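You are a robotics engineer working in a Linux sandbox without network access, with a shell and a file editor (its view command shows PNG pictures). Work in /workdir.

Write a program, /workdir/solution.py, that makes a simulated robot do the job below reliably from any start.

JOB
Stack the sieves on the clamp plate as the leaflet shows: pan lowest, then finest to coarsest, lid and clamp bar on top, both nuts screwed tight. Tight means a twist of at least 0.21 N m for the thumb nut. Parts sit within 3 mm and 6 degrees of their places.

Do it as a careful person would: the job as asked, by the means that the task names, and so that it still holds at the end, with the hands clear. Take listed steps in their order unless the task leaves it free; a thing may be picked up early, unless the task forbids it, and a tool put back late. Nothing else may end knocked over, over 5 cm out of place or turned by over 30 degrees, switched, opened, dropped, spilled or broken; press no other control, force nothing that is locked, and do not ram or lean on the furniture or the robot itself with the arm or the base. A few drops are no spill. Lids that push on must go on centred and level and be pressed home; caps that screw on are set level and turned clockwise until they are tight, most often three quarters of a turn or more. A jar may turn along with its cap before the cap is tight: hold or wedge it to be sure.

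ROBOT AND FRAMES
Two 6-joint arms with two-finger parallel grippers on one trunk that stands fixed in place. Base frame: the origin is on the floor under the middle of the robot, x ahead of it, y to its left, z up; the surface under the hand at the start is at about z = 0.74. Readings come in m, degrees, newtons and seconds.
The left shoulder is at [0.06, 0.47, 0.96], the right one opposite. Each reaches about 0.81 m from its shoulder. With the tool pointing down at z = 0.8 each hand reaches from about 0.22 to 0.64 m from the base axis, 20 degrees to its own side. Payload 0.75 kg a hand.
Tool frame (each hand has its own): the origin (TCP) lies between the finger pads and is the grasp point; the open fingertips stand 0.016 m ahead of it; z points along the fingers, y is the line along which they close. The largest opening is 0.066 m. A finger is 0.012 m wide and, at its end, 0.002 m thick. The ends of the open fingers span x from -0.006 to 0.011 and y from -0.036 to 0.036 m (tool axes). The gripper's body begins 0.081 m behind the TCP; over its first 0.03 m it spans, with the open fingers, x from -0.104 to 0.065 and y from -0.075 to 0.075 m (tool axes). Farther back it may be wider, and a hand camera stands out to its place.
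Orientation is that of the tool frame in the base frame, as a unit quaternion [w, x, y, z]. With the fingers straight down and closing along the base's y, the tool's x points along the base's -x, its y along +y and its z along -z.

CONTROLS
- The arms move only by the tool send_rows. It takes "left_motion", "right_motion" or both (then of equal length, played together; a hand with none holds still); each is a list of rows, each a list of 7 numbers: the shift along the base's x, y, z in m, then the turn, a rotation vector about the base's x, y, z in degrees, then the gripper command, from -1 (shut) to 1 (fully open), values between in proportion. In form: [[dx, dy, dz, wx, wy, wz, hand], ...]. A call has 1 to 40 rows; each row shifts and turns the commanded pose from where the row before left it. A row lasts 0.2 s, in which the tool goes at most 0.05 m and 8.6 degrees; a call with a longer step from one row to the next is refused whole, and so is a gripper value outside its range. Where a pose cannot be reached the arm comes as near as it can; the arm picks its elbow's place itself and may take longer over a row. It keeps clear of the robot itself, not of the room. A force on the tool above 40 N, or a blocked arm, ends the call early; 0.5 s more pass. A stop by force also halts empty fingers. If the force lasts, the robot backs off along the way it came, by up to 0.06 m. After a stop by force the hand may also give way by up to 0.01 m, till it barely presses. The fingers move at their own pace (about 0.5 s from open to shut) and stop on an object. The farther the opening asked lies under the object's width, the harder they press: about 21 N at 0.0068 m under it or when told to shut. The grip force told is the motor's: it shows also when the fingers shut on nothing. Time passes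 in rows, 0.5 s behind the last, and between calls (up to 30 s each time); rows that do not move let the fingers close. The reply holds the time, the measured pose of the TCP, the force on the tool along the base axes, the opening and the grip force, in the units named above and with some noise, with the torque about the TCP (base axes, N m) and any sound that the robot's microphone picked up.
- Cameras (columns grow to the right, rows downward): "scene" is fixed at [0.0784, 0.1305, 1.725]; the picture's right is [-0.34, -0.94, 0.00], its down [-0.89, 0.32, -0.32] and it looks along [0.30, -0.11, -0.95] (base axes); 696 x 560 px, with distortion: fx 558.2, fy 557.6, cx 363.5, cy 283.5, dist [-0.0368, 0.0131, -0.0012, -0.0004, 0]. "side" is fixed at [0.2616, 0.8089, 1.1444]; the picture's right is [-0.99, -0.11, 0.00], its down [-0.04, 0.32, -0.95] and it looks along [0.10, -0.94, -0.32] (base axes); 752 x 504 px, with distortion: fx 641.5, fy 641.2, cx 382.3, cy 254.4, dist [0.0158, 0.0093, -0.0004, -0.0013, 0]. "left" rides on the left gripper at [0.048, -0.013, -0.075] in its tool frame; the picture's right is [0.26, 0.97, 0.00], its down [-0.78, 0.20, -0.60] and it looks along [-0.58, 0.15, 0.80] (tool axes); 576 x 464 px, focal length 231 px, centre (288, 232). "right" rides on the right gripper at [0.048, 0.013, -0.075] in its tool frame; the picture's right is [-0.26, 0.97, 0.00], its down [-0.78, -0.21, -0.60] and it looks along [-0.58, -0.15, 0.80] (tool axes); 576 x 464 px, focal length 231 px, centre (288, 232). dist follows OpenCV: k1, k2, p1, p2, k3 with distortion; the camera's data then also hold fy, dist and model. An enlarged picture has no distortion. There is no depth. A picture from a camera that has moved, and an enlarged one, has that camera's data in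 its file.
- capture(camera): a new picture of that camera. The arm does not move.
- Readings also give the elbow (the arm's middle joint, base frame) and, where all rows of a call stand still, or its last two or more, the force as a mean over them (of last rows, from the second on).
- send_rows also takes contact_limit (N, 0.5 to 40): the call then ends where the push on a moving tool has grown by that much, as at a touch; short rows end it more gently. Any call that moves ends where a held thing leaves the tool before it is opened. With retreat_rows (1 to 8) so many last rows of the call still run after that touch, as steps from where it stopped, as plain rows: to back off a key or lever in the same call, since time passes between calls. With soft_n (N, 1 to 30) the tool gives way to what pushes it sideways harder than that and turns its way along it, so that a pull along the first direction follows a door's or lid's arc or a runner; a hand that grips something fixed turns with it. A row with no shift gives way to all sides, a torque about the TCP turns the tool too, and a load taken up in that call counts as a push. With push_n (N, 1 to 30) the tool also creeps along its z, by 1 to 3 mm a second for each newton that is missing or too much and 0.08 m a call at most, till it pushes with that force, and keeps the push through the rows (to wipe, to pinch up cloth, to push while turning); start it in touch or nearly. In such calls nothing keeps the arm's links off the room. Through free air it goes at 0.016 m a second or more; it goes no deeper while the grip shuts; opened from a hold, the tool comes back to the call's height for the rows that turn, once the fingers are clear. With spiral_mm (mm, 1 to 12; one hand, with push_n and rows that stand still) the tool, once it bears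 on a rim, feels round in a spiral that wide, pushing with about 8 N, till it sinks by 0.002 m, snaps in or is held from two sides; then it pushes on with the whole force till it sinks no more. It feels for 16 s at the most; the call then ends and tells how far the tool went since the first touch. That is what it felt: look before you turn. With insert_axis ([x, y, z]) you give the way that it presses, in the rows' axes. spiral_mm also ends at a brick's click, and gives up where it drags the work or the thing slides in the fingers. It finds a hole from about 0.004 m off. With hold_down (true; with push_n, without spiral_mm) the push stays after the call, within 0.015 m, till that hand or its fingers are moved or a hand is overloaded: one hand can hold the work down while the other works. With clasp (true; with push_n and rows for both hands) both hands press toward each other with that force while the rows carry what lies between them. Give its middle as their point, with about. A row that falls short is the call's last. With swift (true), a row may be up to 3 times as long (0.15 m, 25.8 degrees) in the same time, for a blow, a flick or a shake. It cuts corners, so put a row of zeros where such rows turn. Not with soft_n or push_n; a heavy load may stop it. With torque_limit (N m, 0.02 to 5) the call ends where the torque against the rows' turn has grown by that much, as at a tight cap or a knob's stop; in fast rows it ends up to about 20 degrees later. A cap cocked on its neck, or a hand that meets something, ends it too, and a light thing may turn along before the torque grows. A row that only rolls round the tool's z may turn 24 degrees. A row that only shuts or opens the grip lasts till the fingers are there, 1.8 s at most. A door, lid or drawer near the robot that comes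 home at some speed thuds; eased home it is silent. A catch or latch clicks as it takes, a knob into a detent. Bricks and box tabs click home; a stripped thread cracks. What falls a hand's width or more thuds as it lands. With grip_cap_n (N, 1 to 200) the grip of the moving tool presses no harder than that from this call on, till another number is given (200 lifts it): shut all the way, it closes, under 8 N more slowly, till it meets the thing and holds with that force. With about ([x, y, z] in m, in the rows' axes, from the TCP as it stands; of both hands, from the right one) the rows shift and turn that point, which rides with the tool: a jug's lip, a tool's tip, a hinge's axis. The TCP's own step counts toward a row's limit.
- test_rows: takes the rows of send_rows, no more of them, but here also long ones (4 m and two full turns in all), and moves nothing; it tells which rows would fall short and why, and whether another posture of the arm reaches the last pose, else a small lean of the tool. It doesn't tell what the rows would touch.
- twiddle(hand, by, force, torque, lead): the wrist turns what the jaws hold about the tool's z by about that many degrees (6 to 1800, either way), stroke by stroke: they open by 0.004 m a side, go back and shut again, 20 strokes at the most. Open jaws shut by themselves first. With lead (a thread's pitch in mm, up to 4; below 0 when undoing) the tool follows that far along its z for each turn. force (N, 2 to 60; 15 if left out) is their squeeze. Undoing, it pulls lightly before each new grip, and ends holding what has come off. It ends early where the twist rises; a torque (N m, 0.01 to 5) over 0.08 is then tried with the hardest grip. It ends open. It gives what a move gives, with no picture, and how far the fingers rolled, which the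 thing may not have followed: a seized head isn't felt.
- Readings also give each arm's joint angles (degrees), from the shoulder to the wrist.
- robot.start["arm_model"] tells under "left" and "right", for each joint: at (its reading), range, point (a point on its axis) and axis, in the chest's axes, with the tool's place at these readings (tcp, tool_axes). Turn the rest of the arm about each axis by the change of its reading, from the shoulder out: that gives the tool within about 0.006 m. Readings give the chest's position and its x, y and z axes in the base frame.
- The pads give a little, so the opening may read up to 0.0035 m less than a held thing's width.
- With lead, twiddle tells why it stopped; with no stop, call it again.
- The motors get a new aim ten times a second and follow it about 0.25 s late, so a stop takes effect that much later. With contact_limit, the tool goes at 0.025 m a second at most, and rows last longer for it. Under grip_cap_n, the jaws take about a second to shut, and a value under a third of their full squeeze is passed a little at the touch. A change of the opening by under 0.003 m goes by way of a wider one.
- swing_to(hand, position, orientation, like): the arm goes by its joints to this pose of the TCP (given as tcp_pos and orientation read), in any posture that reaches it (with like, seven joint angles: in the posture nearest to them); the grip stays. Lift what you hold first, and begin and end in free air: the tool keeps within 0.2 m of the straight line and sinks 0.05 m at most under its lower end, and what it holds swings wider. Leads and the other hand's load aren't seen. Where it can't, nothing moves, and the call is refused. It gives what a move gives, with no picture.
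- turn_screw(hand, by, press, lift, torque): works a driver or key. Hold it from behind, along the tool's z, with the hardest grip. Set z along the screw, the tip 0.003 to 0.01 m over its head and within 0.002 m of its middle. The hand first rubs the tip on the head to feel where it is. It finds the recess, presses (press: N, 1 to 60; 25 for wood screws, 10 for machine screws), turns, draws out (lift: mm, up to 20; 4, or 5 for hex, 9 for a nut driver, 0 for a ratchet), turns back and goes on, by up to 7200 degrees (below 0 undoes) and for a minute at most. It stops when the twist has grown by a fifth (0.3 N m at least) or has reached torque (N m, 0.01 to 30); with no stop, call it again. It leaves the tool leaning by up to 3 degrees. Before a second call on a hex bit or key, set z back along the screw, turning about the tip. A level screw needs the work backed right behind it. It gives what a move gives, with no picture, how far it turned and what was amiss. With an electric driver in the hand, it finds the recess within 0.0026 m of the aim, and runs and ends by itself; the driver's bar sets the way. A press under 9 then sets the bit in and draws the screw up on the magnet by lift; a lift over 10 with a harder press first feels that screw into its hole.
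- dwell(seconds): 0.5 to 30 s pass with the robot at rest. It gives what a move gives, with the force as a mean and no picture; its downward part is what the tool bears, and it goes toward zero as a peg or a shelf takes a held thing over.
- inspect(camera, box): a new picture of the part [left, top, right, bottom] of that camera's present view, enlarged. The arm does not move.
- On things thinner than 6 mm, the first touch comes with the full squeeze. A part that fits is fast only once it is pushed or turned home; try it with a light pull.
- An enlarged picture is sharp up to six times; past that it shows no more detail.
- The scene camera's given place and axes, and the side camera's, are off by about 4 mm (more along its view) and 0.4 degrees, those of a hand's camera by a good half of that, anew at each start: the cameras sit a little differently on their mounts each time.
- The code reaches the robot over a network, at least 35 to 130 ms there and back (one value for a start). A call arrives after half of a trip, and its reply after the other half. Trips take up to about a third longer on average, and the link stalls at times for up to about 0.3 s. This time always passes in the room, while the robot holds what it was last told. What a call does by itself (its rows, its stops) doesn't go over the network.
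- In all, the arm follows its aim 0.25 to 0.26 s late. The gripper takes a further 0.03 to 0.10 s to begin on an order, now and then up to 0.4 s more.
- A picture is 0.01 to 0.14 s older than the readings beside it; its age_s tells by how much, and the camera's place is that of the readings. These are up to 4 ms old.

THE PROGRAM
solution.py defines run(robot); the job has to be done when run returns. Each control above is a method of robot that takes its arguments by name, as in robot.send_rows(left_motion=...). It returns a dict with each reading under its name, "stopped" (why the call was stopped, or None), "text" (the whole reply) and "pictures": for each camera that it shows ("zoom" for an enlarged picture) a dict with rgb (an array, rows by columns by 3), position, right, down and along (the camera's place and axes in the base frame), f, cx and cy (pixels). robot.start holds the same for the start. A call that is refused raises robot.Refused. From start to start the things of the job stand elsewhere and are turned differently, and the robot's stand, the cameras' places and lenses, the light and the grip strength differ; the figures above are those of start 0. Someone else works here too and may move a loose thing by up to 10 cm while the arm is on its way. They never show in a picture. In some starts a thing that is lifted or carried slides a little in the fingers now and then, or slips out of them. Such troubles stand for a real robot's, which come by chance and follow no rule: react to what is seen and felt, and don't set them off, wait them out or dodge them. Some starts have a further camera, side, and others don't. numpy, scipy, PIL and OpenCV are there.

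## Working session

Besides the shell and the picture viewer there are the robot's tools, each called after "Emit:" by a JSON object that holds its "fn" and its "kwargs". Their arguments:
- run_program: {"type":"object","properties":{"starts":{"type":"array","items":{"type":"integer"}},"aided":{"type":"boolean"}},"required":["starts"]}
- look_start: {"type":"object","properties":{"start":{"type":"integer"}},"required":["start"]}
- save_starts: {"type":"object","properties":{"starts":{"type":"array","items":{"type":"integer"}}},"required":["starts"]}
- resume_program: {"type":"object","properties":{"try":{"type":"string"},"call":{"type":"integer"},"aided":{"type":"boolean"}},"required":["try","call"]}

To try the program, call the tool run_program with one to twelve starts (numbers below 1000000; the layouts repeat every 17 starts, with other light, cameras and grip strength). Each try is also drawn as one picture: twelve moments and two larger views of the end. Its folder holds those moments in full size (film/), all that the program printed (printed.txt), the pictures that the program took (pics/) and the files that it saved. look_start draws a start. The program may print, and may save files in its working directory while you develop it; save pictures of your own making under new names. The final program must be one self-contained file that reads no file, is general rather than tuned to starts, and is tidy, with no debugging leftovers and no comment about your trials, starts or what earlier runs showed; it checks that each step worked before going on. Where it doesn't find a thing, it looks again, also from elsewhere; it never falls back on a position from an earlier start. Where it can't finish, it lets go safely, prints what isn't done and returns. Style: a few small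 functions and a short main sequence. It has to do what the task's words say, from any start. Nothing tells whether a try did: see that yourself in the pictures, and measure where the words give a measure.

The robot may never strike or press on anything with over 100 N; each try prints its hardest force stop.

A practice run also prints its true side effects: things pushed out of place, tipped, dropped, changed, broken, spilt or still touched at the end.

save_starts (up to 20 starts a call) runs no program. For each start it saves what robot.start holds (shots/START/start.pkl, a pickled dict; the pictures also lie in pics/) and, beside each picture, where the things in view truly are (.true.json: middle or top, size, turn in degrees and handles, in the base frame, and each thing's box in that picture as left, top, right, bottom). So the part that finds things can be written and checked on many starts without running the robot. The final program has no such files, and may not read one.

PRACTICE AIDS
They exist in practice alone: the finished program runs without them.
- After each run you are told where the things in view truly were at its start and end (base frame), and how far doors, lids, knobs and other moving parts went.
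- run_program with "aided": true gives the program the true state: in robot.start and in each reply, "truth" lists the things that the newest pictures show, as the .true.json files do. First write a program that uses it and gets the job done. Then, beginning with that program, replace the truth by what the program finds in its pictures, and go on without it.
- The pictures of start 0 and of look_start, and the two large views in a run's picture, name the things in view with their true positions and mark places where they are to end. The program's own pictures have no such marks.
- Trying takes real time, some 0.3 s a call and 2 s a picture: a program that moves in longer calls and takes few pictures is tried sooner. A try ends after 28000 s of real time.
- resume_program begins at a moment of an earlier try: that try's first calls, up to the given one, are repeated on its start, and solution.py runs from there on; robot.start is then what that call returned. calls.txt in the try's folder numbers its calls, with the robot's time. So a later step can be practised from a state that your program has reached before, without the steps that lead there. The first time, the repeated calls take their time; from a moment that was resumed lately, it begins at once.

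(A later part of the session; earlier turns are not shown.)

```bash
cd /workdir; ls; wc -l src/* solution.py; cat build.sh
```

```text
a1.py
a10.py
a11.py
a12.py
a13.py
a14.py
a15.py
a2.py
a3.py
a3h.py
a4.py
a5.py
a6.py
a7.py
a8.py
a9.py
b1.py
b2.py
b3.py
b4.py
b5.py
b6.py
build.sh
bundle.py
c1.py
c2.py
c3.py
dbg.py
dump.py
dv.py
ed.py
lg.sh
mont.py
nuts.sh
off.py
partial.py
picks.py
pics
runs
s1.py
s2.py
s3.py
s4.py
s5.py
s6.py
seaterr.py
sh.sh
shots
solution.py
src
src_v1
src_v2
src_v3
st.py
st.sh
start0
t1.py
t2.py
t3.py
t4.py
t5.py
t6.py
t7.py
t8.py
t9.py
v
    94 src/a_geom.py
   135 src/b_shapes.py
   180 src/c_vision.py
   204 src/d_arm.py
    59 src/e_bench.py
   152 src/f_survey.py
   147 src/g_plan.py
   247 src/h_handle.py
   106 src/i_nuts.py
    70 src/j_main.py
    46 src/kin0.py
  1488 solution.py
  2928 total
#!/bin/bash
# build.sh [extra files]: join the sources into solution.py
cd /workdir; python3 - "$@" <<'P'
import glob,sys
fs=sorted(glob.glob('src/[a-y]_*.py'))+sys.argv[1:]
open('solution.py','w').write('\n\n'.join(open(f).read().rstrip('\n')+'\n' for f in fs))
compile(open('solution.py').read(),'solution.py','exec')
P
```

Emit:
{"fn": "run_program", "kwargs": {"starts": [131,132,133,134,135,136,137,138,139,140,141,142], "aided": true}}

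```text
start 131: the program ran to its end; ended at 1717 s after 868 calls; force stops 0; side effects: none; picture: runs/042_start131/film.png
truly, at the start (base frame, m): sieve pan middle [0.343, -0.004, 0.763], turned 141.0 degrees; finest sieve middle [0.543, -0.423, 0.766], turned 101.0 degrees; fine sieve middle [0.343, -0.373, 0.763], turned -14.0 degrees; medium sieve middle [0.409, 0.134, 0.766], turned -100.0 degrees; coarse sieve middle [0.632, -0.289, 0.766], turned -174.0 degrees; coarsest sieve middle [0.584, 0.042, 0.766], turned 106.0 degrees; sieve lid middle [0.581, 0.146, 0.764], turned 171.0 degrees; clamp bar middle [0.412, -0.145, 0.763], turned -90.0 degrees; thumb nut middle [0.325, -0.208, 0.748], turned -76.0 degrees; thumb nut middle [0.457, -0.481, 0.748], turned 164.0 degrees; sieve kit board middle [0.507, -0.145, 0.749], turned -90.0 degrees; sieve clamp plate middle [0.537, -0.145, 0.851], turned -90.0 degrees
truly, at the end (base frame, m): sieve pan middle [0.537, -0.144, 0.785], turned -31.0 degrees; finest sieve middle [0.537, -0.144, 0.811], turned -29.0 degrees; fine sieve middle [0.537, -0.145, 0.837], turned 33.0 degrees; medium sieve middle [0.537, -0.145, 0.862], turned 177.0 degrees; coarse sieve middle [0.537, -0.144, 0.888], turned -171.0 degrees; coarsest sieve middle [0.538, -0.145, 0.914], turned 50.0 degrees; sieve lid middle [0.538, -0.145, 0.938], turned 126.0 degrees; clamp bar middle [0.538, -0.145, 0.938], turned -90.0 degrees; thumb nut middle [0.536, -0.09, 0.95], turned -13.0 degrees; thumb nut middle [0.537, -0.198, 0.95], turned 140.0 degrees

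start 132: the program ran to its end; ended at 1750 s after 874 calls; force stops 0; side effects: none; picture: runs/042_start132/film.png
truly, at the start (base frame, m): sieve pan middle [0.369, 0.027, 0.766], turned -90.0 degrees; finest sieve middle [0.629, -0.246, 0.766], turned -91.0 degrees; fine sieve middle [0.476, -0.411, 0.765], turned 89.0 degrees; medium sieve middle [0.375, 0.149, 0.766], turned -124.0 degrees; coarse sieve middle [0.368, -0.425, 0.763], turned -158.0 degrees; coarsest sieve middle [0.548, 0.057, 0.766], turned -99.0 degrees; sieve lid middle [0.52, 0.236, 0.76], turned -103.0 degrees; clamp bar middle [0.412, -0.095, 0.763], turned -90.0 degrees; thumb nut middle [0.571, -0.416, 0.751], turned -172.0 degrees; thumb nut middle [0.344, -0.272, 0.748], turned -22.0 degrees; sieve kit board middle [0.507, -0.095, 0.749], turned -90.0 degrees; sieve clamp plate middle [0.537, -0.095, 0.851], turned -90.0 degrees
truly, at the end (base frame, m): sieve pan middle [0.534, -0.094, 0.785], turned 131.0 degrees; finest sieve middle [0.533, -0.094, 0.811], turned -121.0 degrees; fine sieve middle [0.533, -0.094, 0.837], turned 160.0 degrees; medium sieve middle [0.532, -0.094, 0.862], turned 179.0 degrees; coarse sieve middle [0.532, -0.094, 0.888], turned -52.0 degrees; coarsest sieve middle [0.532, -0.093, 0.914], turned -123.0 degrees; sieve lid middle [0.532, -0.093, 0.938], turned -157.0 degrees; clamp bar middle [0.534, -0.094, 0.938], turned -90.0 degrees; thumb nut middle [0.534, -0.148, 0.95], turned 125.0 degrees; thumb nut middle [0.534, -0.04, 0.95], turned 39.0 degrees
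Setback: stopped in row 8 (left hand): the held thing left the tool; the commanded pose is now the measured one

start 133: the program ran to its end; ended at 1863 s after 939 calls; force stops 0; side effects: none; picture: runs/042_start133/film.png
truly, at the start (base frame, m): sieve pan middle [0.461, -0.152, 0.766], turned -61.0 degrees; finest sieve middle [0.621, -0.229, 0.766], turned -10.0 degrees; fine sieve middle [0.449, -0.361, 0.756], turned -130.0 degrees; medium sieve middle [0.453, 0.259, 0.766], turned -176.0 degrees; coarse sieve middle [0.336, -0.129, 0.762], turned 113.0 degrees; coarsest sieve middle [0.437, 0.151, 0.766], turned 169.0 degrees; sieve lid middle [0.555, 0.255, 0.764], turned -94.0 degrees; clamp bar middle [0.412, 0.005, 0.763], turned -90.0 degrees; thumb nut middle [0.598, -0.122, 0.758], turned 140.0 degrees; thumb nut middle [0.537, -0.337, 0.748], turned -97.0 degrees; sieve kit board middle [0.507, 0.005, 0.749], turned -90.0 degrees; sieve clamp plate middle [0.537, 0.005, 0.851], turned -90.0 degrees
truly, at the end (base frame, m): sieve pan middle [0.538, 0.005, 0.785], turned 17.0 degrees; finest sieve middle [0.538, 0.005, 0.811], turned 21.0 degrees; fine sieve middle [0.537, 0.006, 0.836], turned -6.0 degrees; medium sieve middle [0.537, 0.006, 0.862], turned 77.0 degrees; coarse sieve middle [0.538, 0.006, 0.888], turned 155.0 degrees; coarsest sieve middle [0.538, 0.006, 0.914], turned -111.0 degrees; sieve lid middle [0.537, 0.007, 0.938], turned -88.0 degrees; clamp bar middle [0.538, 0.005, 0.938], turned -89.0 degrees; thumb nut middle [0.538, 0.059, 0.95], turned 69.0 degrees; thumb nut middle [0.538, -0.049, 0.95], turned 130.0 degrees
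Setback: the clamp plate isn't where it was
Setback: the clamp plate isn't where it was
Setback: the clamp plate isn't where it was

start 134: the program ran to its end; ended at 1683 s after 856 calls; force stops 0; side effects: none; picture: runs/042_start134/film.png
truly, at the start (base frame, m): sieve pan middle [0.291, 0.161, 0.762], turned 90.0 degrees; finest sieve middle [0.529, -0.311, 0.765], turned 32.0 degrees; fine sieve middle [0.372, -0.135, 0.766], turned -90.0 degrees; medium sieve middle [0.415, 0.277, 0.766], turned -150.0 degrees; coarse sieve middle [0.329, -0.341, 0.758], turned 98.0 degrees; coarsest sieve middle [0.436, 0.158, 0.766], turned -90.0 degrees; sieve lid middle [0.539, 0.267, 0.764], turned -35.0 degrees; clamp bar middle [0.362, 0.005, 0.763], turned -90.0 degrees; thumb nut middle [0.276, -0.005, 0.748], turned 3.0 degrees; thumb nut middle [0.427, -0.333, 0.748], turned 78.0 degrees; sieve clamp plate middle [0.487, 0.005, 0.851], turned -90.0 degrees; sieve kit board middle [0.457, 0.005, 0.749], turned -90.0 degrees
truly, at the end (base frame, m): sieve pan middle [0.488, 0.006, 0.785], turned 7.0 degrees; finest sieve middle [0.488, 0.006, 0.811], turned 151.0 degrees; fine sieve middle [0.488, 0.006, 0.837], turned -48.0 degrees; medium sieve middle [0.488, 0.005, 0.862], turned 171.0 degrees; coarse sieve middle [0.488, 0.005, 0.888], turned -110.0 degrees; coarsest sieve middle [0.488, 0.005, 0.914], turned -126.0 degrees; sieve lid middle [0.488, 0.004, 0.938], turned -26.0 degrees; clamp bar middle [0.487, 0.005, 0.938], turned -90.0 degrees; thumb nut middle [0.488, 0.059, 0.95], turned 43.0 degrees; thumb nut middle [0.487, -0.049, 0.95], turned -69.0 degrees
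Setback: the lid isn't where it was
Setback: the clamp plate isn't where it was

start 135: the program ran to its end; ended at 1498 s after 735 calls; force stops 0; side effects: none; picture: runs/042_start135/film.png
truly, at the start (base frame, m): sieve pan middle [0.395, 0.16, 0.766], turned -5.0 degrees; finest sieve middle [0.553, -0.274, 0.766], turned 28.0 degrees; fine sieve middle [0.332, -0.155, 0.766], turned -57.0 degrees; medium sieve middle [0.299, 0.288, 0.764], turned 49.0 degrees; coarse sieve middle [0.446, -0.145, 0.766], turned 167.0 degrees; coarsest sieve middle [0.487, 0.145, 0.766], turned -90.0 degrees; sieve lid middle [0.559, 0.321, 0.763], turned -24.0 degrees; clamp bar middle [0.362, 0.005, 0.763], turned -90.0 degrees; thumb nut middle [0.39, -0.335, 0.748], turned -171.0 degrees; thumb nut middle [0.298, 0.025, 0.75], turned 176.0 degrees; sieve clamp plate middle [0.487, 0.005, 0.851], turned -90.0 degrees; sieve kit board middle [0.457, 0.005, 0.749], turned -90.0 degrees
truly, at the end (base frame, m): sieve pan middle [0.488, 0.006, 0.785], turned -88.0 degrees; finest sieve middle [0.488, 0.006, 0.811], turned 116.0 degrees; fine sieve middle [0.487, 0.006, 0.837], turned -10.0 degrees; medium sieve middle [0.487, 0.006, 0.862], turned -158.0 degrees; coarse sieve middle [0.486, 0.006, 0.888], turned -162.0 degrees; coarsest sieve middle [0.486, 0.007, 0.914], turned -81.0 degrees; sieve lid middle [0.486, 0.007, 0.938], turned -104.0 degrees; clamp bar middle [0.488, 0.006, 0.938], turned -89.0 degrees; thumb nut middle [0.489, -0.048, 0.95], turned 49.0 degrees; thumb nut middle [0.488, 0.06, 0.95], turned -132.0 degrees

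start 136: the program ran to its end; ended at 1708 s after 860 calls; force stops 0; side effects: none; picture: runs/042_start136/film.png
truly, at the start (base frame, m): sieve pan middle [0.299, 0.137, 0.764], turned 143.0 degrees; finest sieve middle [0.464, -0.305, 0.766], turned 178.0 degrees; fine sieve middle [0.372, -0.185, 0.766], turned -90.0 degrees; medium sieve middle [0.389, 0.273, 0.765], turned -144.0 degrees; coarse sieve middle [0.558, -0.238, 0.766], turned -85.0 degrees; coarsest sieve middle [0.489, 0.137, 0.766], turned -165.0 degrees; sieve lid middle [0.525, 0.257, 0.764], turned -17.0 degrees; clamp bar middle [0.362, -0.045, 0.763], turned -90.0 degrees; thumb nut middle [0.28, -0.287, 0.748], turned -66.0 degrees; thumb nut middle [0.269, -0.231, 0.748], turned 54.0 degrees; sieve clamp plate middle [0.487, -0.045, 0.851], turned -90.0 degrees; sieve kit board middle [0.457, -0.045, 0.749], turned -90.0 degrees; sieve leaflet middle [0.735, 0.001, 0.873], turned -95.0 degrees
truly, at the end (base frame, m): sieve pan middle [0.487, -0.045, 0.785], turned 46.0 degrees; finest sieve middle [0.487, -0.045, 0.811], turned 21.0 degrees; fine sieve middle [0.487, -0.045, 0.836], turned 134.0 degrees; medium sieve middle [0.487, -0.044, 0.862], turned 87.0 degrees; coarse sieve middle [0.486, -0.044, 0.888], turned -65.0 degrees; coarsest sieve middle [0.486, -0.044, 0.914], turned 148.0 degrees; sieve lid middle [0.487, -0.043, 0.938], turned -142.0 degrees; clamp bar middle [0.489, -0.045, 0.938], turned -90.0 degrees; thumb nut middle [0.488, -0.099, 0.95], turned 58.0 degrees; thumb nut middle [0.488, 0.009, 0.95], turned -40.0 degrees
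Setback: the clamp plate isn't where it was
Setback: the clamp plate isn't where it was

start 137: the program ran to its end; ended at 1093 s after 614 calls; force stops 0; side effects: none; picture: runs/042_start137/film.png
truly, at the start (base frame, m): sieve pan middle [0.413, 0.101, 0.766], turned -26.0 degrees; finest sieve middle [0.553, -0.327, 0.766], turned -142.0 degrees; fine sieve middle [0.391, -0.194, 0.766], turned 78.0 degrees; medium sieve middle [0.294, 0.087, 0.763], turned 73.0 degrees; coarse sieve middle [0.519, -0.209, 0.766], turned 57.0 degrees; coarsest sieve middle [0.542, 0.091, 0.766], turned 17.0 degrees; sieve lid middle [0.507, 0.247, 0.764], turned 17.0 degrees; clamp bar middle [0.362, -0.045, 0.763], turned -90.0 degrees; thumb nut middle [0.301, -0.22, 0.75], turned 153.0 degrees; thumb nut middle [0.406, -0.38, 0.748], turned 46.0 degrees; sieve clamp plate middle [0.487, -0.045, 0.851], turned -90.0 degrees; sieve kit board middle [0.457, -0.045, 0.749], turned -90.0 degrees; sieve leaflet middle [0.745, 0.034, 0.873], turned -82.0 degrees
truly, at the end (base frame, m): sieve pan middle [0.487, -0.045, 0.785], turned -79.0 degrees; finest sieve middle [0.487, -0.044, 0.811], turned -81.0 degrees; fine sieve middle [0.487, -0.045, 0.837], turned 130.0 degrees; medium sieve middle [0.488, -0.045, 0.863], turned -8.0 degrees; coarse sieve middle [0.488, -0.045, 0.889], turned 72.0 degrees; coarsest sieve middle [0.487, -0.045, 0.915], turned 29.0 degrees; sieve lid middle [0.487, -0.045, 0.939], turned 91.0 degrees; clamp bar middle [0.487, -0.046, 0.938], turned -90.0 degrees; thumb nut middle [0.405, -0.042, 0.758], turned 78.0 degrees; thumb nut middle [0.406, -0.38, 0.748], turned 46.0 degrees
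Setback: the clamp plate isn't where it was
Setback: the clamp plate isn't where it was
Setback: the clamp plate isn't where it was
Setback: the clamp plate isn't where it was
Setback: the clamp plate isn't where it was
Setback: the clamp plate isn't where it was
Not done: putting on the left nut, putting on the right nut, snugging the right nut, tightening the left nut, tightening the right nut

start 138: the program ran to its end; ended at 1528 s after 752 calls; force stops 0; side effects: none; picture: runs/042_start138/film.png
truly, at the start (base frame, m): sieve pan middle [0.372, 0.145, 0.766], turned -90.0 degrees; finest sieve middle [0.483, -0.329, 0.762], turned 179.0 degrees; fine sieve middle [0.372, -0.135, 0.766], turned -90.0 degrees; medium sieve middle [0.385, 0.293, 0.766], turned -14.0 degrees; coarse sieve middle [0.56, -0.14, 0.766], turned -111.0 degrees; coarsest sieve middle [0.487, 0.145, 0.766], turned -90.0 degrees; sieve lid middle [0.522, 0.305, 0.764], turned 144.0 degrees; clamp bar middle [0.362, 0.005, 0.763], turned -90.0 degrees; thumb nut middle [0.289, 0.085, 0.748], turned 63.0 degrees; thumb nut middle [0.277, -0.197, 0.748], turned -43.0 degrees; sieve clamp plate middle [0.487, 0.005, 0.851], turned -90.0 degrees; sieve kit board middle [0.457, 0.005, 0.749], turned -90.0 degrees
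truly, at the end (base frame, m): sieve pan middle [0.488, 0.006, 0.785], turned -149.0 degrees; finest sieve middle [0.487, 0.006, 0.811], turned -30.0 degrees; fine sieve middle [0.487, 0.006, 0.836], turned -51.0 degrees; medium sieve middle [0.487, 0.006, 0.862], turned -74.0 degrees; coarse sieve middle [0.487, 0.006, 0.888], turned -97.0 degrees; coarsest sieve middle [0.488, 0.006, 0.914], turned -126.0 degrees; sieve lid middle [0.488, 0.006, 0.938], turned 143.0 degrees; clamp bar middle [0.489, 0.005, 0.938], turned -89.0 degrees; thumb nut middle [0.488, 0.059, 0.95], turned -6.0 degrees; thumb nut middle [0.489, -0.049, 0.95], turned 130.0 degrees

start 139: the program ran to its end; ended at 1938 s after 972 calls; force stops 0; side effects: none; picture: runs/042_start139/film.png
truly, at the start (base frame, m): sieve pan middle [0.507, 0.222, 0.766], turned 80.0 degrees; finest sieve middle [0.514, -0.271, 0.766], turned -49.0 degrees; fine sieve middle [0.578, -0.146, 0.766], turned -76.0 degrees; medium sieve middle [0.395, 0.293, 0.766], turned -54.0 degrees; coarse sieve middle [0.369, -0.317, 0.764], turned -174.0 degrees; coarsest sieve middle [0.626, 0.146, 0.766], turned 25.0 degrees; sieve lid middle [0.623, 0.3, 0.764], turned 108.0 degrees; clamp bar middle [0.412, 0.005, 0.763], turned -90.0 degrees; thumb nut middle [0.35, -0.111, 0.75], turned 174.0 degrees; thumb nut middle [0.345, 0.002, 0.748], turned 96.0 degrees; sieve clamp plate middle [0.537, 0.005, 0.851], turned -90.0 degrees; sieve kit board middle [0.507, 0.005, 0.749], turned -90.0 degrees
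truly, at the end (base frame, m): sieve pan middle [0.539, 0.004, 0.785], turned 179.0 degrees; finest sieve middle [0.539, 0.005, 0.811], turned 50.0 degrees; fine sieve middle [0.538, 0.005, 0.836], turned -53.0 degrees; medium sieve middle [0.538, 0.005, 0.862], turned -174.0 degrees; coarse sieve middle [0.538, 0.005, 0.888], turned -20.0 degrees; coarsest sieve middle [0.539, 0.004, 0.914], turned 11.0 degrees; sieve lid middle [0.539, 0.004, 0.938], turned 55.0 degrees; clamp bar middle [0.54, 0.004, 0.938], turned -90.0 degrees; thumb nut middle [0.539, -0.049, 0.95], turned -92.0 degrees; thumb nut middle [0.539, 0.059, 0.95], turned 68.0 degrees
Setback: stopped in row 9 (left hand): the held thing left the tool; the commanded pose is now the measured one
Setback: the clamp plate isn't where it was
Setback: the clamp plate isn't where it was

start 140: the program ran to its end; ended at 1875 s after 967 calls; force stops 0; side effects: none; picture: runs/042_start140/film.png
truly, at the start (base frame, m): sieve pan middle [0.422, 0.145, 0.766], turned -90.0 degrees; finest sieve middle [0.537, -0.245, 0.766], turned -90.0 degrees; fine sieve middle [0.354, -0.271, 0.765], turned 36.0 degrees; medium sieve middle [0.335, 0.269, 0.762], turned -151.0 degrees; coarse sieve middle [0.621, -0.14, 0.766], turned -105.0 degrees; coarsest sieve middle [0.557, 0.184, 0.766], turned -175.0 degrees; sieve lid middle [0.596, 0.312, 0.764], turned 97.0 degrees; clamp bar middle [0.412, 0.005, 0.763], turned -90.0 degrees; thumb nut middle [0.494, -0.334, 0.748], turned 12.0 degrees; thumb nut middle [0.332, -0.112, 0.748], turned -178.0 degrees; sieve kit board middle [0.507, 0.005, 0.749], turned -90.0 degrees; sieve clamp plate middle [0.537, 0.005, 0.851],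 turned -90.0 degrees
truly, at the end (base frame, m): sieve pan middle [0.539, 0.005, 0.785], turned -167.0 degrees; finest sieve middle [0.54, 0.005, 0.811], turned -2.0 degrees; fine sieve middle [0.539, 0.005, 0.836], turned -24.0 degrees; medium sieve middle [0.54, 0.005, 0.862], turned -105.0 degrees; coarse sieve middle [0.54, 0.005, 0.888], turned -90.0 degrees; coarsest sieve middle [0.54, 0.006, 0.914], turned 146.0 degrees; sieve lid middle [0.541, 0.006, 0.938], turned 38.0 degrees; clamp bar middle [0.54, 0.004, 0.937], turned -89.0 degrees; thumb nut middle [0.541, -0.05, 0.95], turned -19.0 degrees; thumb nut middle [0.538, 0.058, 0.95], turned -162.0 degrees
Setback: the clamp plate isn't where it was
Setback: the clamp plate isn't where it was
Setback: the clamp plate isn't where it was

start 141: the program ran to its end; ended at 1617 s after 800 calls; force stops 0; side effects: none; picture: runs/042_start141/film.png
truly, at the start (base frame, m): sieve pan middle [0.372, 0.095, 0.766], turned -90.0 degrees; finest sieve middle [0.396, -0.35, 0.766], turned -174.0 degrees; fine sieve middle [0.356, -0.227, 0.766], turned 42.0 degrees; medium sieve middle [0.355, 0.237, 0.766], turned 117.0 degrees; coarse sieve middle [0.487, -0.185, 0.766], turned -90.0 degrees; coarsest sieve middle [0.495, 0.1, 0.766], turned -108.0 degrees; sieve lid middle [0.581, 0.235, 0.764], turned 104.0 degrees; clamp bar middle [0.362, -0.045, 0.763], turned -90.0 degrees; thumb nut middle [0.3, -0.043, 0.75], turned -24.0 degrees; thumb nut middle [0.562, -0.297, 0.758], turned 114.0 degrees; sieve clamp plate middle [0.487, -0.045, 0.851], turned -90.0 degrees; sieve kit board middle [0.457, -0.045, 0.749], turned -90.0 degrees
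truly, at the end (base frame, m): sieve pan middle [0.489, -0.045, 0.785], turned -112.0 degrees; finest sieve middle [0.49, -0.044, 0.811], turned 54.0 degrees; fine sieve middle [0.49, -0.044, 0.836], turned -114.0 degrees; medium sieve middle [0.491, -0.044, 0.862], turned 5.0 degrees; coarse sieve middle [0.491, -0.044, 0.888], turned -48.0 degrees; coarsest sieve middle [0.491, -0.045, 0.914], turned -93.0 degrees; sieve lid middle [0.491, -0.045, 0.938], turned 55.0 degrees; clamp bar middle [0.49, -0.045, 0.938], turned -90.0 degrees; thumb nut middle [0.489, 0.009, 0.95], turned 10.0 degrees; thumb nut middle [0.49, -0.099, 0.95], turned -8.0 degrees

start 142: the program ran to its end; ended at 1764 s after 944 calls; force stops 0; side effects: none; picture: runs/042_start142/film.png
truly, at the start (base frame, m): sieve pan middle [0.377, 0.098, 0.766], turned 137.0 degrees; finest sieve middle [0.572, -0.386, 0.761], turned -127.0 degrees; fine sieve middle [0.393, -0.233, 0.766], turned 42.0 degrees; medium sieve middle [0.365, 0.28, 0.763], turned 163.0 degrees; coarse sieve middle [0.526, -0.231, 0.766], turned 92.0 degrees; coarsest sieve middle [0.552, 0.126, 0.766], turned -73.0 degrees; sieve lid middle [0.499, 0.239, 0.764], turned -178.0 degrees; clamp bar middle [0.412, -0.045, 0.763], turned -90.0 degrees; thumb nut middle [0.431, -0.324, 0.758], turned 31.0 degrees; thumb nut middle [0.365, -0.35, 0.758], turned 22.0 degrees; sieve clamp plate middle [0.537, -0.045, 0.851], turned -90.0 degrees; sieve kit board middle [0.507, -0.045, 0.749], turned -90.0 degrees
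truly, at the end (base frame, m): sieve pan middle [0.538, -0.044, 0.785], turned 127.0 degrees; finest sieve middle [0.537, -0.044, 0.811], turned -22.0 degrees; fine sieve middle [0.538, -0.044, 0.837], turned -70.0 degrees; medium sieve middle [0.538, -0.045, 0.862], turned 50.0 degrees; coarse sieve middle [0.538, -0.044, 0.888], turned 135.0 degrees; coarsest sieve middle [0.539, -0.045, 0.914], turned -42.0 degrees; sieve lid middle [0.54, -0.045, 0.938], turned -114.0 degrees; clamp bar middle [0.539, -0.045, 0.938], turned -90.0 degrees; thumb nut middle [0.538, 0.009, 0.95], turned -29.0 degrees; thumb nut middle [0.537, -0.099, 0.95], turned -129.0 degrees
```

```bash
cd /workdir; cat src/a_geom.py src/b_shapes.py src/c_vision.py
```

```text
"""Stacks pan, sieves, lid and clamp bar on the clamp plate and screws both thumb nuts tight.

The scene camera finds the parts. The hand cameras fit edge models of the parts, the plate and
the fingers, which tells where the hands and what they hold truly are. Poses are 4x4 matrices.
"""
import contextlib
import itertools
from dataclasses import dataclass, field

import cv2
import numpy as np
from numpy.linalg import inv, norm
from scipy.optimize import linear_sum_assignment
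from scipy.spatial.transform import Rotation

MM, DEG = 0.001, np.pi / 180
UP = np.array([0.0, 0.0, 1.0])


class Trouble(Exception):
    """A step didn't work."""


def best(options):
    """The option whose first entry, its merit, is the highest."""
    return max(options, key=lambda option: option[0])


# ---------------------------------------------------------------- poses

def pose(R=np.eye(3), p=(0, 0, 0)):
    T = np.eye(4)
    T[:3, :3], T[:3, 3] = R, p
    return T


def shift(x=0.0, y=0.0, z=0.0):
    return pose(p=(x, y, z))


def turn(axis, angle):
    i, j = {"x": (1, 2), "y": (2, 0), "z": (0, 1)}[axis]
    T = np.tile(np.eye(4), np.shape(angle) + (1, 1))
    T[..., i, i] = T[..., j, j] = np.cos(angle)
    T[..., j, i], T[..., i, j] = np.sin(angle), -np.sin(angle)
    return T


def apply(T, points):
    return np.asarray(points) @ T[:3, :3].T + T[:3, 3]


def moved(T, step):
    """T shifted by step[:3] and turned about its own origin by step[3:], in the outer axes."""
    return pose(Rotation.from_rotvec(step[3:]).as_matrix() @ T[:3, :3], T[:3, 3] + step[:3])


def step_to(A, B):
    return np.r_[B[:3, 3] - A[:3, 3], Rotation.from_matrix(B[:3, :3] @ A[:3, :3].T).as_rotvec()]


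def lever(arm):
    """Turns a small step of a body about one point into its step about that point plus arm."""
    J = np.eye(6)
    J[:3, 3:] = np.cross(np.eye(3), arm).T
    return J


def spread(place, angle):
    """Covariance of a step, from standard deviations in millimetres and degrees."""
    return np.diag(np.r_[np.ones(3) * place * MM, np.ones(3) * angle * DEG] ** 2)


def tilt(T):
    return np.arccos(np.clip(T[2, 2], -1, 1))


def bearing(v):
    return np.arctan2(v[1], v[0])


def level(T, z):
    return shift(*T[:2, 3], z) @ turn("z", bearing(T[:, 0]))


def line(A, B, pace=1.0):
    """Poses, one a row, on the straight way from A to B."""
    step = step_to(A, B)
    count = int(max(norm(step[:3]) / 0.02, norm(step[3:]) / (5 * DEG)) / pace) + 1
    share = np.linspace(0, 1, count + 1)[1:, None]
    path = np.tile(A, (count, 1, 1))
    path[:, :3, :3] = Rotation.from_rotvec(share * step[3:]).as_matrix() @ A[:3, :3]
    path[:, :3, 3] += share * step[:3]
    return path
# ---------------------------------------------------------------- shapes

RIM, WALL, SIEVE_HEIGHT, SKIRT = 0.038, 0.0025, 0.032, 0.006
BOARD_HEIGHT, PLATE_HEIGHT, LID_HEIGHT, BAR_HEIGHT = 0.010, 0.018, 0.008, 0.008
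ROD_Y, ROD_TOP, NUT_RADIUS, NUT_HEIGHT, PITCH = 0.054, 0.185, 0.015, 0.017, 0.00125
TABLE_TOP, BOARD_HALF = 0.74, np.array([0.145, 0.31])


@dataclass(eq=False)
class Shape:
    """A thing's looks and bulk. Its origin is the middle of its underside; of plate and board, of their top.

    circles: (y, z, radius); sides of upright cylinders: (y, low, high, radius); lines: point
    pairs; solids: (x, y, low, high, half length or radius, half width or None).
    """
    circles: list
    sides: list
    lines: list
    solids: list
    hollow: bool = False


def rectangle(x, z, half_x, half_y):
    corners = [(x + a * half_x, b * half_y, z) for a, b in ((-1, -1), (1, -1), (1, 1), (-1, 1))]
    return [(corners[i - 1], corners[i]) for i in range(4)]


WALL_EDGES = [(0, 0.0316, 0.0378), (0, 0.0314, 0.0352), (0, 0.007, 0.0352), (0, 0.0064, 0.033)]
PAN = Shape(WALL_EDGES + [(0, SKIRT, 0.0378)], [(0, SKIRT, 0.031, RIM)], [],
            [(0, 0, SKIRT, SIEVE_HEIGHT, 0.0378, None)], hollow=True)
SIEVE = Shape(WALL_EDGES + [(0, 0.0285, RIM), (0, 0.0102, RIM)], PAN.sides, [], PAN.solids, hollow=True)
LID = Shape([(0, LID_HEIGHT, RIM), (0, 0.011, 0.009), (0, 0.026, 0.009), (0, 0.028, 0.00725)], [(0, 0.011, 0.026, 0.009)],
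            [], [(0, 0, 0.005, LID_HEIGHT, RIM, None), (0, 0, LID_HEIGHT, 0.0262, 0.009, None)])
NUT = Shape([(0, NUT_HEIGHT, 0.0144), (0, NUT_HEIGHT, 0.00435), (0, 0.005, 0.0146)],
            [(0, 0.006, 0.016, NUT_RADIUS)], [], [(0, 0, 0.005, NUT_HEIGHT, 0.0144, None)])
BAR = Shape([(y, BAR_HEIGHT, r) for y, r in ((-ROD_Y, 0.0047), (0, 0.0117), (ROD_Y, 0.0047))], [],
            rectangle(0, BAR_HEIGHT, 0.0178, 0.0678) + rectangle(0, 0, 0.0178, 0.0678)
            + [((x, y, 0), (x, y, BAR_HEIGHT)) for x in (-0.0178, 0.0178) for y in (-0.0678, 0.0678)],
            [(0, 0, 0, BAR_HEIGHT, 0.0178, 0.0678)])
STAND = Shape([(0, 0.007, 0.042), (0, 0, 0.042)]
              + [(y, ROD_TOP, 0.0027) for y in (-ROD_Y, ROD_Y)],
              [(y, 0.008, ROD_TOP - 0.002, 0.0038) for y in (-ROD_Y, ROD_Y)],
              rectangle(0, -0.001, 0.0496, 0.0746) + rectangle(0, 0.001 - PLATE_HEIGHT, 0.0496, 0.0746),
              [(0, 0, -PLATE_HEIGHT, -0.001, 0.0496, 0.0746), (0, 0, -0.001, 0.007, 0.042, None)]
              + [(0, y, 0, ROD_TOP, 0.0038, None) for y in (-ROD_Y, ROD_Y)])
BOARD = Shape([], [], rectangle(0, 0, *BOARD_HALF),
              [(0, 0, -0.1, 0, *BOARD_HALF), (0.3, 0, -0.1, -BOARD_HEIGHT, 0.7, 1.0)])
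BAR_RESTS = Shape([], [], [], [(-0.095, y, 0, 0.009, 0.022, 0.004) for y in (-0.031, 0.031)])
BAR_HOME = shift(-0.095, 0, 0.009)
LEAFLET = Shape([], [], [], [(x + 0.1, 0, -0.1, z, 0.1, 0.33) for x, z in ((0.165, 0.05), (0.2, 0.12), (0.24, 0.26))])
TRUNK = Shape([], [], [], [(0, 0, -0.5, -0.125, 0.19, 0.7)])


def outline(shape, eye, f, gap=5.0):
    """Points about gap pixels apart on the edges seen from eye, their tangents and edge numbers."""
    pieces = []
    for y, z, r in shape.circles:
        count = int(np.clip(2 * np.pi * r * f / norm(eye - (0, y, z)) / gap, 8, 90))
        a = np.arange(count) * 2 * np.pi / count
        pieces.append((np.c_[r * np.cos(a), y + r * np.sin(a), z + 0 * a], np.c_[-np.sin(a), np.cos(a), 0 * a]))
    lines = []
    for (y, low, high, r), side in itertools.product(shape.sides, (-1, 1)):
        toward = eye[:2] - (0, y)
        a = bearing(toward) + side * np.arccos(r / max(norm(toward), r))
        lines.append([(r * np.cos(a), y + r * np.sin(a), z) for z in (low, high)[::side]])
    for a, b in np.reshape(lines + shape.lines, (-1, 2, 3)):
        angle = norm((a - eye) / norm(a - eye) - (b - eye) / norm(b - eye))
        count = int(min(angle * f / gap, 40))
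        pieces.append((a + np.outer(np.arange(count) + 0.5, b - a) / max(count, 1),
                       np.tile((b - a) / norm(b - a), (count, 1))))
    numbers = np.concatenate([np.full(len(p), i) for i, (p, _) in enumerate(pieces)])
    return np.vstack([p for p, _ in pieces]), np.vstack([t for _, t in pieces]), numbers


def hidden(points, eye, shape, T, grow=-0.0003):
    """Which points the thing at T hides from eye."""
    start = apply(inv(T), points)
    ray = apply(inv(T), eye) - start + 1e-12
    result = np.zeros(len(points), bool)
    for x, y, low, high, a, b in shape.solids:
        p = start - (x, y, (low + high) / 2)
        half = np.array([a, b or a, (high - low) / 2]) + grow
        ends = np.sort([(-half - p) / ray, (half - p) / ray], axis=0)
        if b is None:
            rr, pr, pp = (ray[:, :2] ** 2).sum(1), (p * ray)[:, :2].sum(1), (p[:, :2] ** 2).sum(1)
            root = np.sqrt(np.maximum(pr ** 2 - rr * (pp - half[0] ** 2), 0))
            ends[:, :, 0] = ends[:, :, 1] = (-pr - root) / rr, (-pr + root) / rr
        cut = np.maximum(ends[0].max(1), 0) < np.minimum(ends[1].min(1), 1)
        if shape.hollow:
            cut &= (ends[0].max(1) > 0) | (ends[1, :, 0] < ends[1, :, 2])
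        result |= cut
    return result


def distance(points, things):
    """Each point's distance from the nearest of the things, below zero inside."""
    nearest = np.full(points.shape[:-1], 1.0)
    for shape, T in things:
        local = apply(inv(T), points)
        for x, y, low, high, a, b in shape.solids:
            p = np.abs(local - (x, y, (low + high) / 2))
            sideways = [np.hypot(p[..., 0], p[..., 1]) - a] if b is None else [p[..., 0] - a, p[..., 1] - b]
            d = np.array(sideways + [p[..., 2] - (high - low) / 2])
            nearest = np.minimum(nearest, norm(np.maximum(d, 0), axis=0) + np.minimum(d.max(0), 0))
    return nearest


def hull(shape):
    """Points on the outer edges of a thing."""
    _, _, _, high, a, b = shape.solids[0]
    if b is None:
        ring = [(a * np.cos(t), a * np.sin(t)) for t in np.arange(20) * np.pi / 10]
    else:
        ring = list(itertools.product((-a, 0, a), np.linspace(-b, b, 11)))
    return np.array([(x, y, z) for x, y in ring for z in (0, high)])


# In the tool's frame: the middle of the fingertips; in millimetres, one shut finger's two long edges,
# its corners with some room to spare, and balls (x, y, z, radius) that fill the finger and the hand.
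TIPS = np.array([0.0025, 0.0, 0.015])
FINGER_EDGES = [(7.9, 2.5, 17.7), (17.2, 22.1, -27.8), (-2.3, 0.2, 16.2), (-25.5, 6.6, -48.2)]
FINGER_CORNERS = ([(9, -1, 18), (-4, -1, 18), (9, 3.5, 18), (19, 24, -28), (19, 3, -28), (-29, 5, -50)],
                  [(x, y, z) for x, z in ((18, -34), (24, -38), (26, -45), (19, -70), (-28, -50)) for y in (5, 26)])
FINGER_BALLS = [(0, 2, 13.5, 3), (5.5, 2, 13.5, 3), (-3, 4.5, 5, 4), (6.5, 4.5, 5, 4), (-6, 8, -8, 6), (7, 8, -8, 6),
                (-9, 12, -24, 9), (8, 12, -24, 9), (-15, 16, -45, 12), (14, 16, -45, 12), (0, 18, -68, 20)]
HAND_BALLS = ([(x, y, -94, 18) for x in (-10, 16) for y in range(-63, 64, 21)]
              + [(0, 0, z, 38) for z in (-122, -148, -174, -200)] + [(-80, 0, -110, 36), (-45, 0, -125, 22)])


def both_fingers(points, width):
    one = np.array(points) * MM
    one[:, 1] += width / 2
    other = one.copy()
    other[:, 1] *= -1
    return np.array([one, other])
# ---------------------------------------------------------------- fitting shapes to pictures

class View:
    """A picture, prepared for finding edges. T is the camera's pose."""

    def __init__(self, picture):
        self.f, self.centre = picture["f"], np.array([picture["cx"], picture["cy"]]) - 0.5
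        axes = np.c_[picture["right"], picture["down"], picture["along"]]
        self.T = pose(Rotation.from_matrix(axes).as_matrix(), picture["position"])
        self.rgb = np.ascontiguousarray(picture["rgb"])
        if picture.get("dist") is not None:
            (cx, cy), f = self.centre, self.f
            given, wanted = (np.array([[f, 0, cx], [0, fy, cy], [0, 0, 1]]) for fy in (picture["fy"], f))
            self.rgb = cv2.undistort(self.rgb, given, np.array(picture["dist"], float), None, wanted)
        self.size = np.array(self.rgb.shape[1::-1])
        self.blocked = np.zeros(self.rgb.shape[:2], np.uint8)
        tone = cv2.GaussianBlur(self.rgb.astype(np.float32), (0, 0), 0.6)
        light = cv2.GaussianBlur(tone.mean(2), (0, 0), 6)[..., None] + 30
        self.slope = [cv2.Scharr(tone, -1, *d, scale=1 / 32) / light for d in ((1, 0), (0, 1))]
        self.maps = {}

    def pixels(self, points):
        """Where points given in the camera's frame show."""
        return points[..., :2] / np.maximum(points[..., 2:], 1e-3) * self.f + self.centre

    def ray(self, pixel):
        return np.r_[(pixel - self.centre) / self.f, 1]

    def box(self, point, radius):
        """The part of the picture, of the picture's own shape, that holds a ball about this point."""
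        point = apply(inv(self.T), point)
        half = self.size / 2 * np.clip(2 * radius * self.f / point[2] / self.size[1], 1 / 6, 1)
        middle = np.clip(self.pixels(point), half, self.size - half)
        return np.r_[middle - half, middle + half].round().astype(int).tolist()

    def shows(self, points, margin=3):
        px = self.pixels(points)
        inside = (points[:, 2] > 0.015) & (px > margin).all(1) & (px < self.size - 1 - margin).all(1)
        u, v = np.clip(px, 0, self.size - 1).astype(int).T
        return inside & (self.blocked[v, u] == 0)

    def strength(self, gx, gy, nx, ny):
        """Contrast across an edge with this normal, less the contrast along it."""
        across, along = norm(gx * nx + gy * ny, axis=-1), norm(gx * ny - gy * nx, axis=-1)
        return np.maximum(across - 1.2 * along, 0)

    def edge_map(self, reach):
        """For 12 directions, how good an edge lies within about reach pixels of each pixel."""
        if not self.maps:
            raw = np.array([self.strength(*self.slope, float(np.cos(a)), float(np.sin(a)))
                            for a in np.arange(12) * np.pi / 12])
            self.maps[0] = raw ** 2 / (raw ** 2 + 0.06 ** 2)
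        if reach not in self.maps:
            disc = cv2.getStructuringElement(cv2.MORPH_ELLIPSE, (reach | 1, reach | 1))
            self.maps[reach] = np.array([cv2.GaussianBlur(cv2.dilate(m, disc), (0, 0), 0.6 * reach)
                                         for m in self.maps[0] * (self.blocked == 0)])
        return self.maps[reach]


class Edges:
    """The visible edge points of some things, given in a frame whose pose in the camera is T."""

    def __init__(self, view, T, things, screens=(), margin=3, gap=5.0):
        eye, found = inv(T)[:3, 3], []
        for i, (shape, place) in enumerate(things):
            points, tangents, numbers = outline(shape, apply(inv(place), eye), view.f, gap)
            found.append(np.c_[apply(place, points), tangents @ place[:3, :3].T, numbers + 100 * i])
        found = np.vstack(found)
        found = found[view.shows(apply(T, found[:, :3]), margin)]
        for group, grow in ((things, -0.0003), (screens, 0.001)):
            for shape, place in group:
                found = found[~hidden(found[:, :3], eye, shape, place, grow)]
        self.view, self.points, self.tangents, self.numbers = view, found[:, :3], found[:, 3:6], found[:, 6].astype(int)

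    def project(self, T):
        """Pixels, unit normals, and the pixels' change with a step about the camera's origin."""
        c = apply(T, self.points)
        px = self.view.pixels(c)
        along = self.view.pixels(c + 1e-4 * self.tangents @ T[:3, :3].T) - px
        normal = np.c_[along[:, 1], -along[:, 0]] / (norm(along, axis=1, keepdims=True) + 1e-12)
        J = np.zeros((len(c), 2, 3))
        J[:, 0, 0] = J[:, 1, 1] = 1
        J[:, :, 2] = -c[:, :2] / c[:, 2:]
        J *= self.view.f / c[:, 2, None, None]
        return px, normal, np.concatenate([J, np.cross(c[:, None], J)], axis=2)

    def match(self, T, reach):
        """Each point's distance to the picture's nearest good edge, that edge's worth, and Jacobian."""
        px, normal, J = self.project(T)
        steps = np.arange(-2 * reach - 1, 2 * reach + 1.1, 0.5)
        grid = (px[:, None] + steps[:, None] * normal[:, None]).astype(np.float32)
        slopes = [cv2.remap(g, grid, None, cv2.INTER_CUBIC) for g in self.view.slope]
        s = self.view.strength(*slopes, normal[:, 0, None, None], normal[:, 1, None, None])
        left, mid, right = s[:, :-2], s[:, 1:-1], s[:, 2:]
        worth = mid ** 2 / (mid ** 2 + 0.04 ** 2) * (mid >= left) * (mid > right)
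        offset = steps[1:-1] + 0.25 * np.clip((right - left) / np.maximum(2 * mid - left - right, 1e-6), -1, 1)
        nearest = np.arange(len(px)), (worth * mid ** 0.3 * np.exp(-0.5 * (offset / reach) ** 2)).argmax(1)
        return offset[nearest], worth[nearest], np.einsum("ni,nij->nj", normal, J)


@dataclass
class Fit:
    """A fitted pose in the camera, the share of edges found, and what the picture alone says."""
    T: np.ndarray
    score: float = 0.0
    info: np.ndarray = None
    pull: np.ndarray = None
    merit: float = -np.inf


def nudged(T, step):
    return moved(T, lever(T[:3, 3]) @ step)


def rough_poses(view, T, cov, things, screens):
    """The most promising poses around T, by random search on ever sharper edge maps."""
    edges = Edges(view, T, things, screens, gap=8.0)
    if len(edges.points) < 8:
        return [T]
    px, normal, J = (a[::len(a) // 300 + 1] for a in edges.project(T))
    bins = np.round(np.arctan2(normal[:, 1], normal[:, 0]) * 12 / np.pi).astype(int) % 12
    root = np.linalg.cholesky(cov)
    J = (J @ root).reshape(-1, 6).astype(np.float32)
    gains, axes = np.linalg.eigh(J.T @ J / len(px))
    gains, rng = np.sqrt(np.maximum(gains, 1e-9)), np.random.default_rng(0)
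    tries = np.vstack([np.zeros(6), 1.2 * rng.standard_normal((int(np.clip(gains[-1] * 200, 300, 4000)), 6))])
    for reach in [r for r in (8, 5, 3) if r < gains[-1]] + [2, 1, 1]:
        u, v = np.clip(px + 0.5 + (tries @ J.T).reshape(len(tries), -1, 2), 0, view.size - 1).astype(int).T
        merit = view.edge_map(reach)[bins[:, None], v, u].mean(0) - 0.003 * (tries ** 2).sum(1)
        tries, kept = tries[np.argsort(-merit)], []
        while len(tries) and len(kept) < 12:
            kept.append(tries[0])
            tries = tries[norm((tries - tries[0]) @ axes * gains, axis=1) > max(reach, 2)]
        jitter = rng.standard_normal((len(kept), 120, 6)) * np.minimum(0.45 * reach / gains, 0.6) @ axes.T
        tries = np.vstack([kept, (np.array(kept)[:, None] + jitter).reshape(-1, 6)])
    return [T] + [nudged(T, root @ k) for k in kept[:4]]


def refine(view, T, guess, cov, things, screens):
    """Robust least squares on the edges, from T, drawn toward guess as far as cov says."""
    for reach in (2.5, 1.5, 1.0):
        edges = Edges(view, T, things, screens)
        if len(edges.points) < 8:
            return Fit(guess)
        _, curve, count = np.unique(edges.numbers, return_inverse=True, return_counts=True)
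        for _ in range(3):
            offset, worth, J = edges.match(T, reach)
            weight = worth / (1 + (offset / reach) ** 2) ** 2 / (0.3 + 0.04 * count[curve])
            info, pull, away = J.T * weight @ J, J.T @ (weight * offset), lever(-guess[:3, 3]) @ step_to(guess, T)
            step = np.linalg.solve(info + inv(cov), pull - inv(cov) @ away)
            T = nudged(T, step)
    score = worth @ np.exp(-0.5 * offset ** 2) / max(len(worth), 40)
    return Fit(T, score, info, pull - info @ step, score - 0.003 * away @ inv(cov) @ away)


def fit(view, guess, cov, things, screens=()):
    """Fits things, rigid together, near guess. cov is that of a step about the camera's origin."""
    starts = rough_poses(view, guess, cov, things, screens)
    return max((refine(view, T, guess, cov, things, screens) for T in starts), key=lambda f: f.merit)


def into_camera(camera, point):
    """Turns a step about point, in the outer axes, into one about the camera, in its axes."""
    return np.kron(np.eye(2), camera[:3, :3].T) @ lever(camera[:3, 3] - point)


def locate(view, shape, T, doubt, screens=()):
    """Fits a thing near T, as near as doubt says in millimetres and degrees. Gives its score and pose."""
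    sizes, screens = spread(*doubt), [(screen, inv(T) @ place) for screen, place in screens]
    sizes[5, 5] *= 1 if shape.lines else 1e-4
    J = into_camera(view.T, apply(T, hull(shape).mean(0))) @ np.kron(np.eye(2), T[:3, :3])
    found = fit(view, inv(view.T) @ T, J @ sizes @ J.T, [(shape, np.eye(4))], screens)
    show(view, found.T, [(shape, np.eye(4))], screens, f"locate {found.score:.2f} {mmdeg(step_to(T, view.T @ found.T))}{versus(shape, view.T @ found.T)}")  #DBG
    return found.score, view.T @ found.T


def photograph(robot, camera, box=None):
    """What a camera shows, or that part of it enlarged."""
    reply = robot.inspect(camera=camera, box=box) if box else robot.capture(camera=camera)
    return View(reply["pictures"]["zoom" if box else camera])
```

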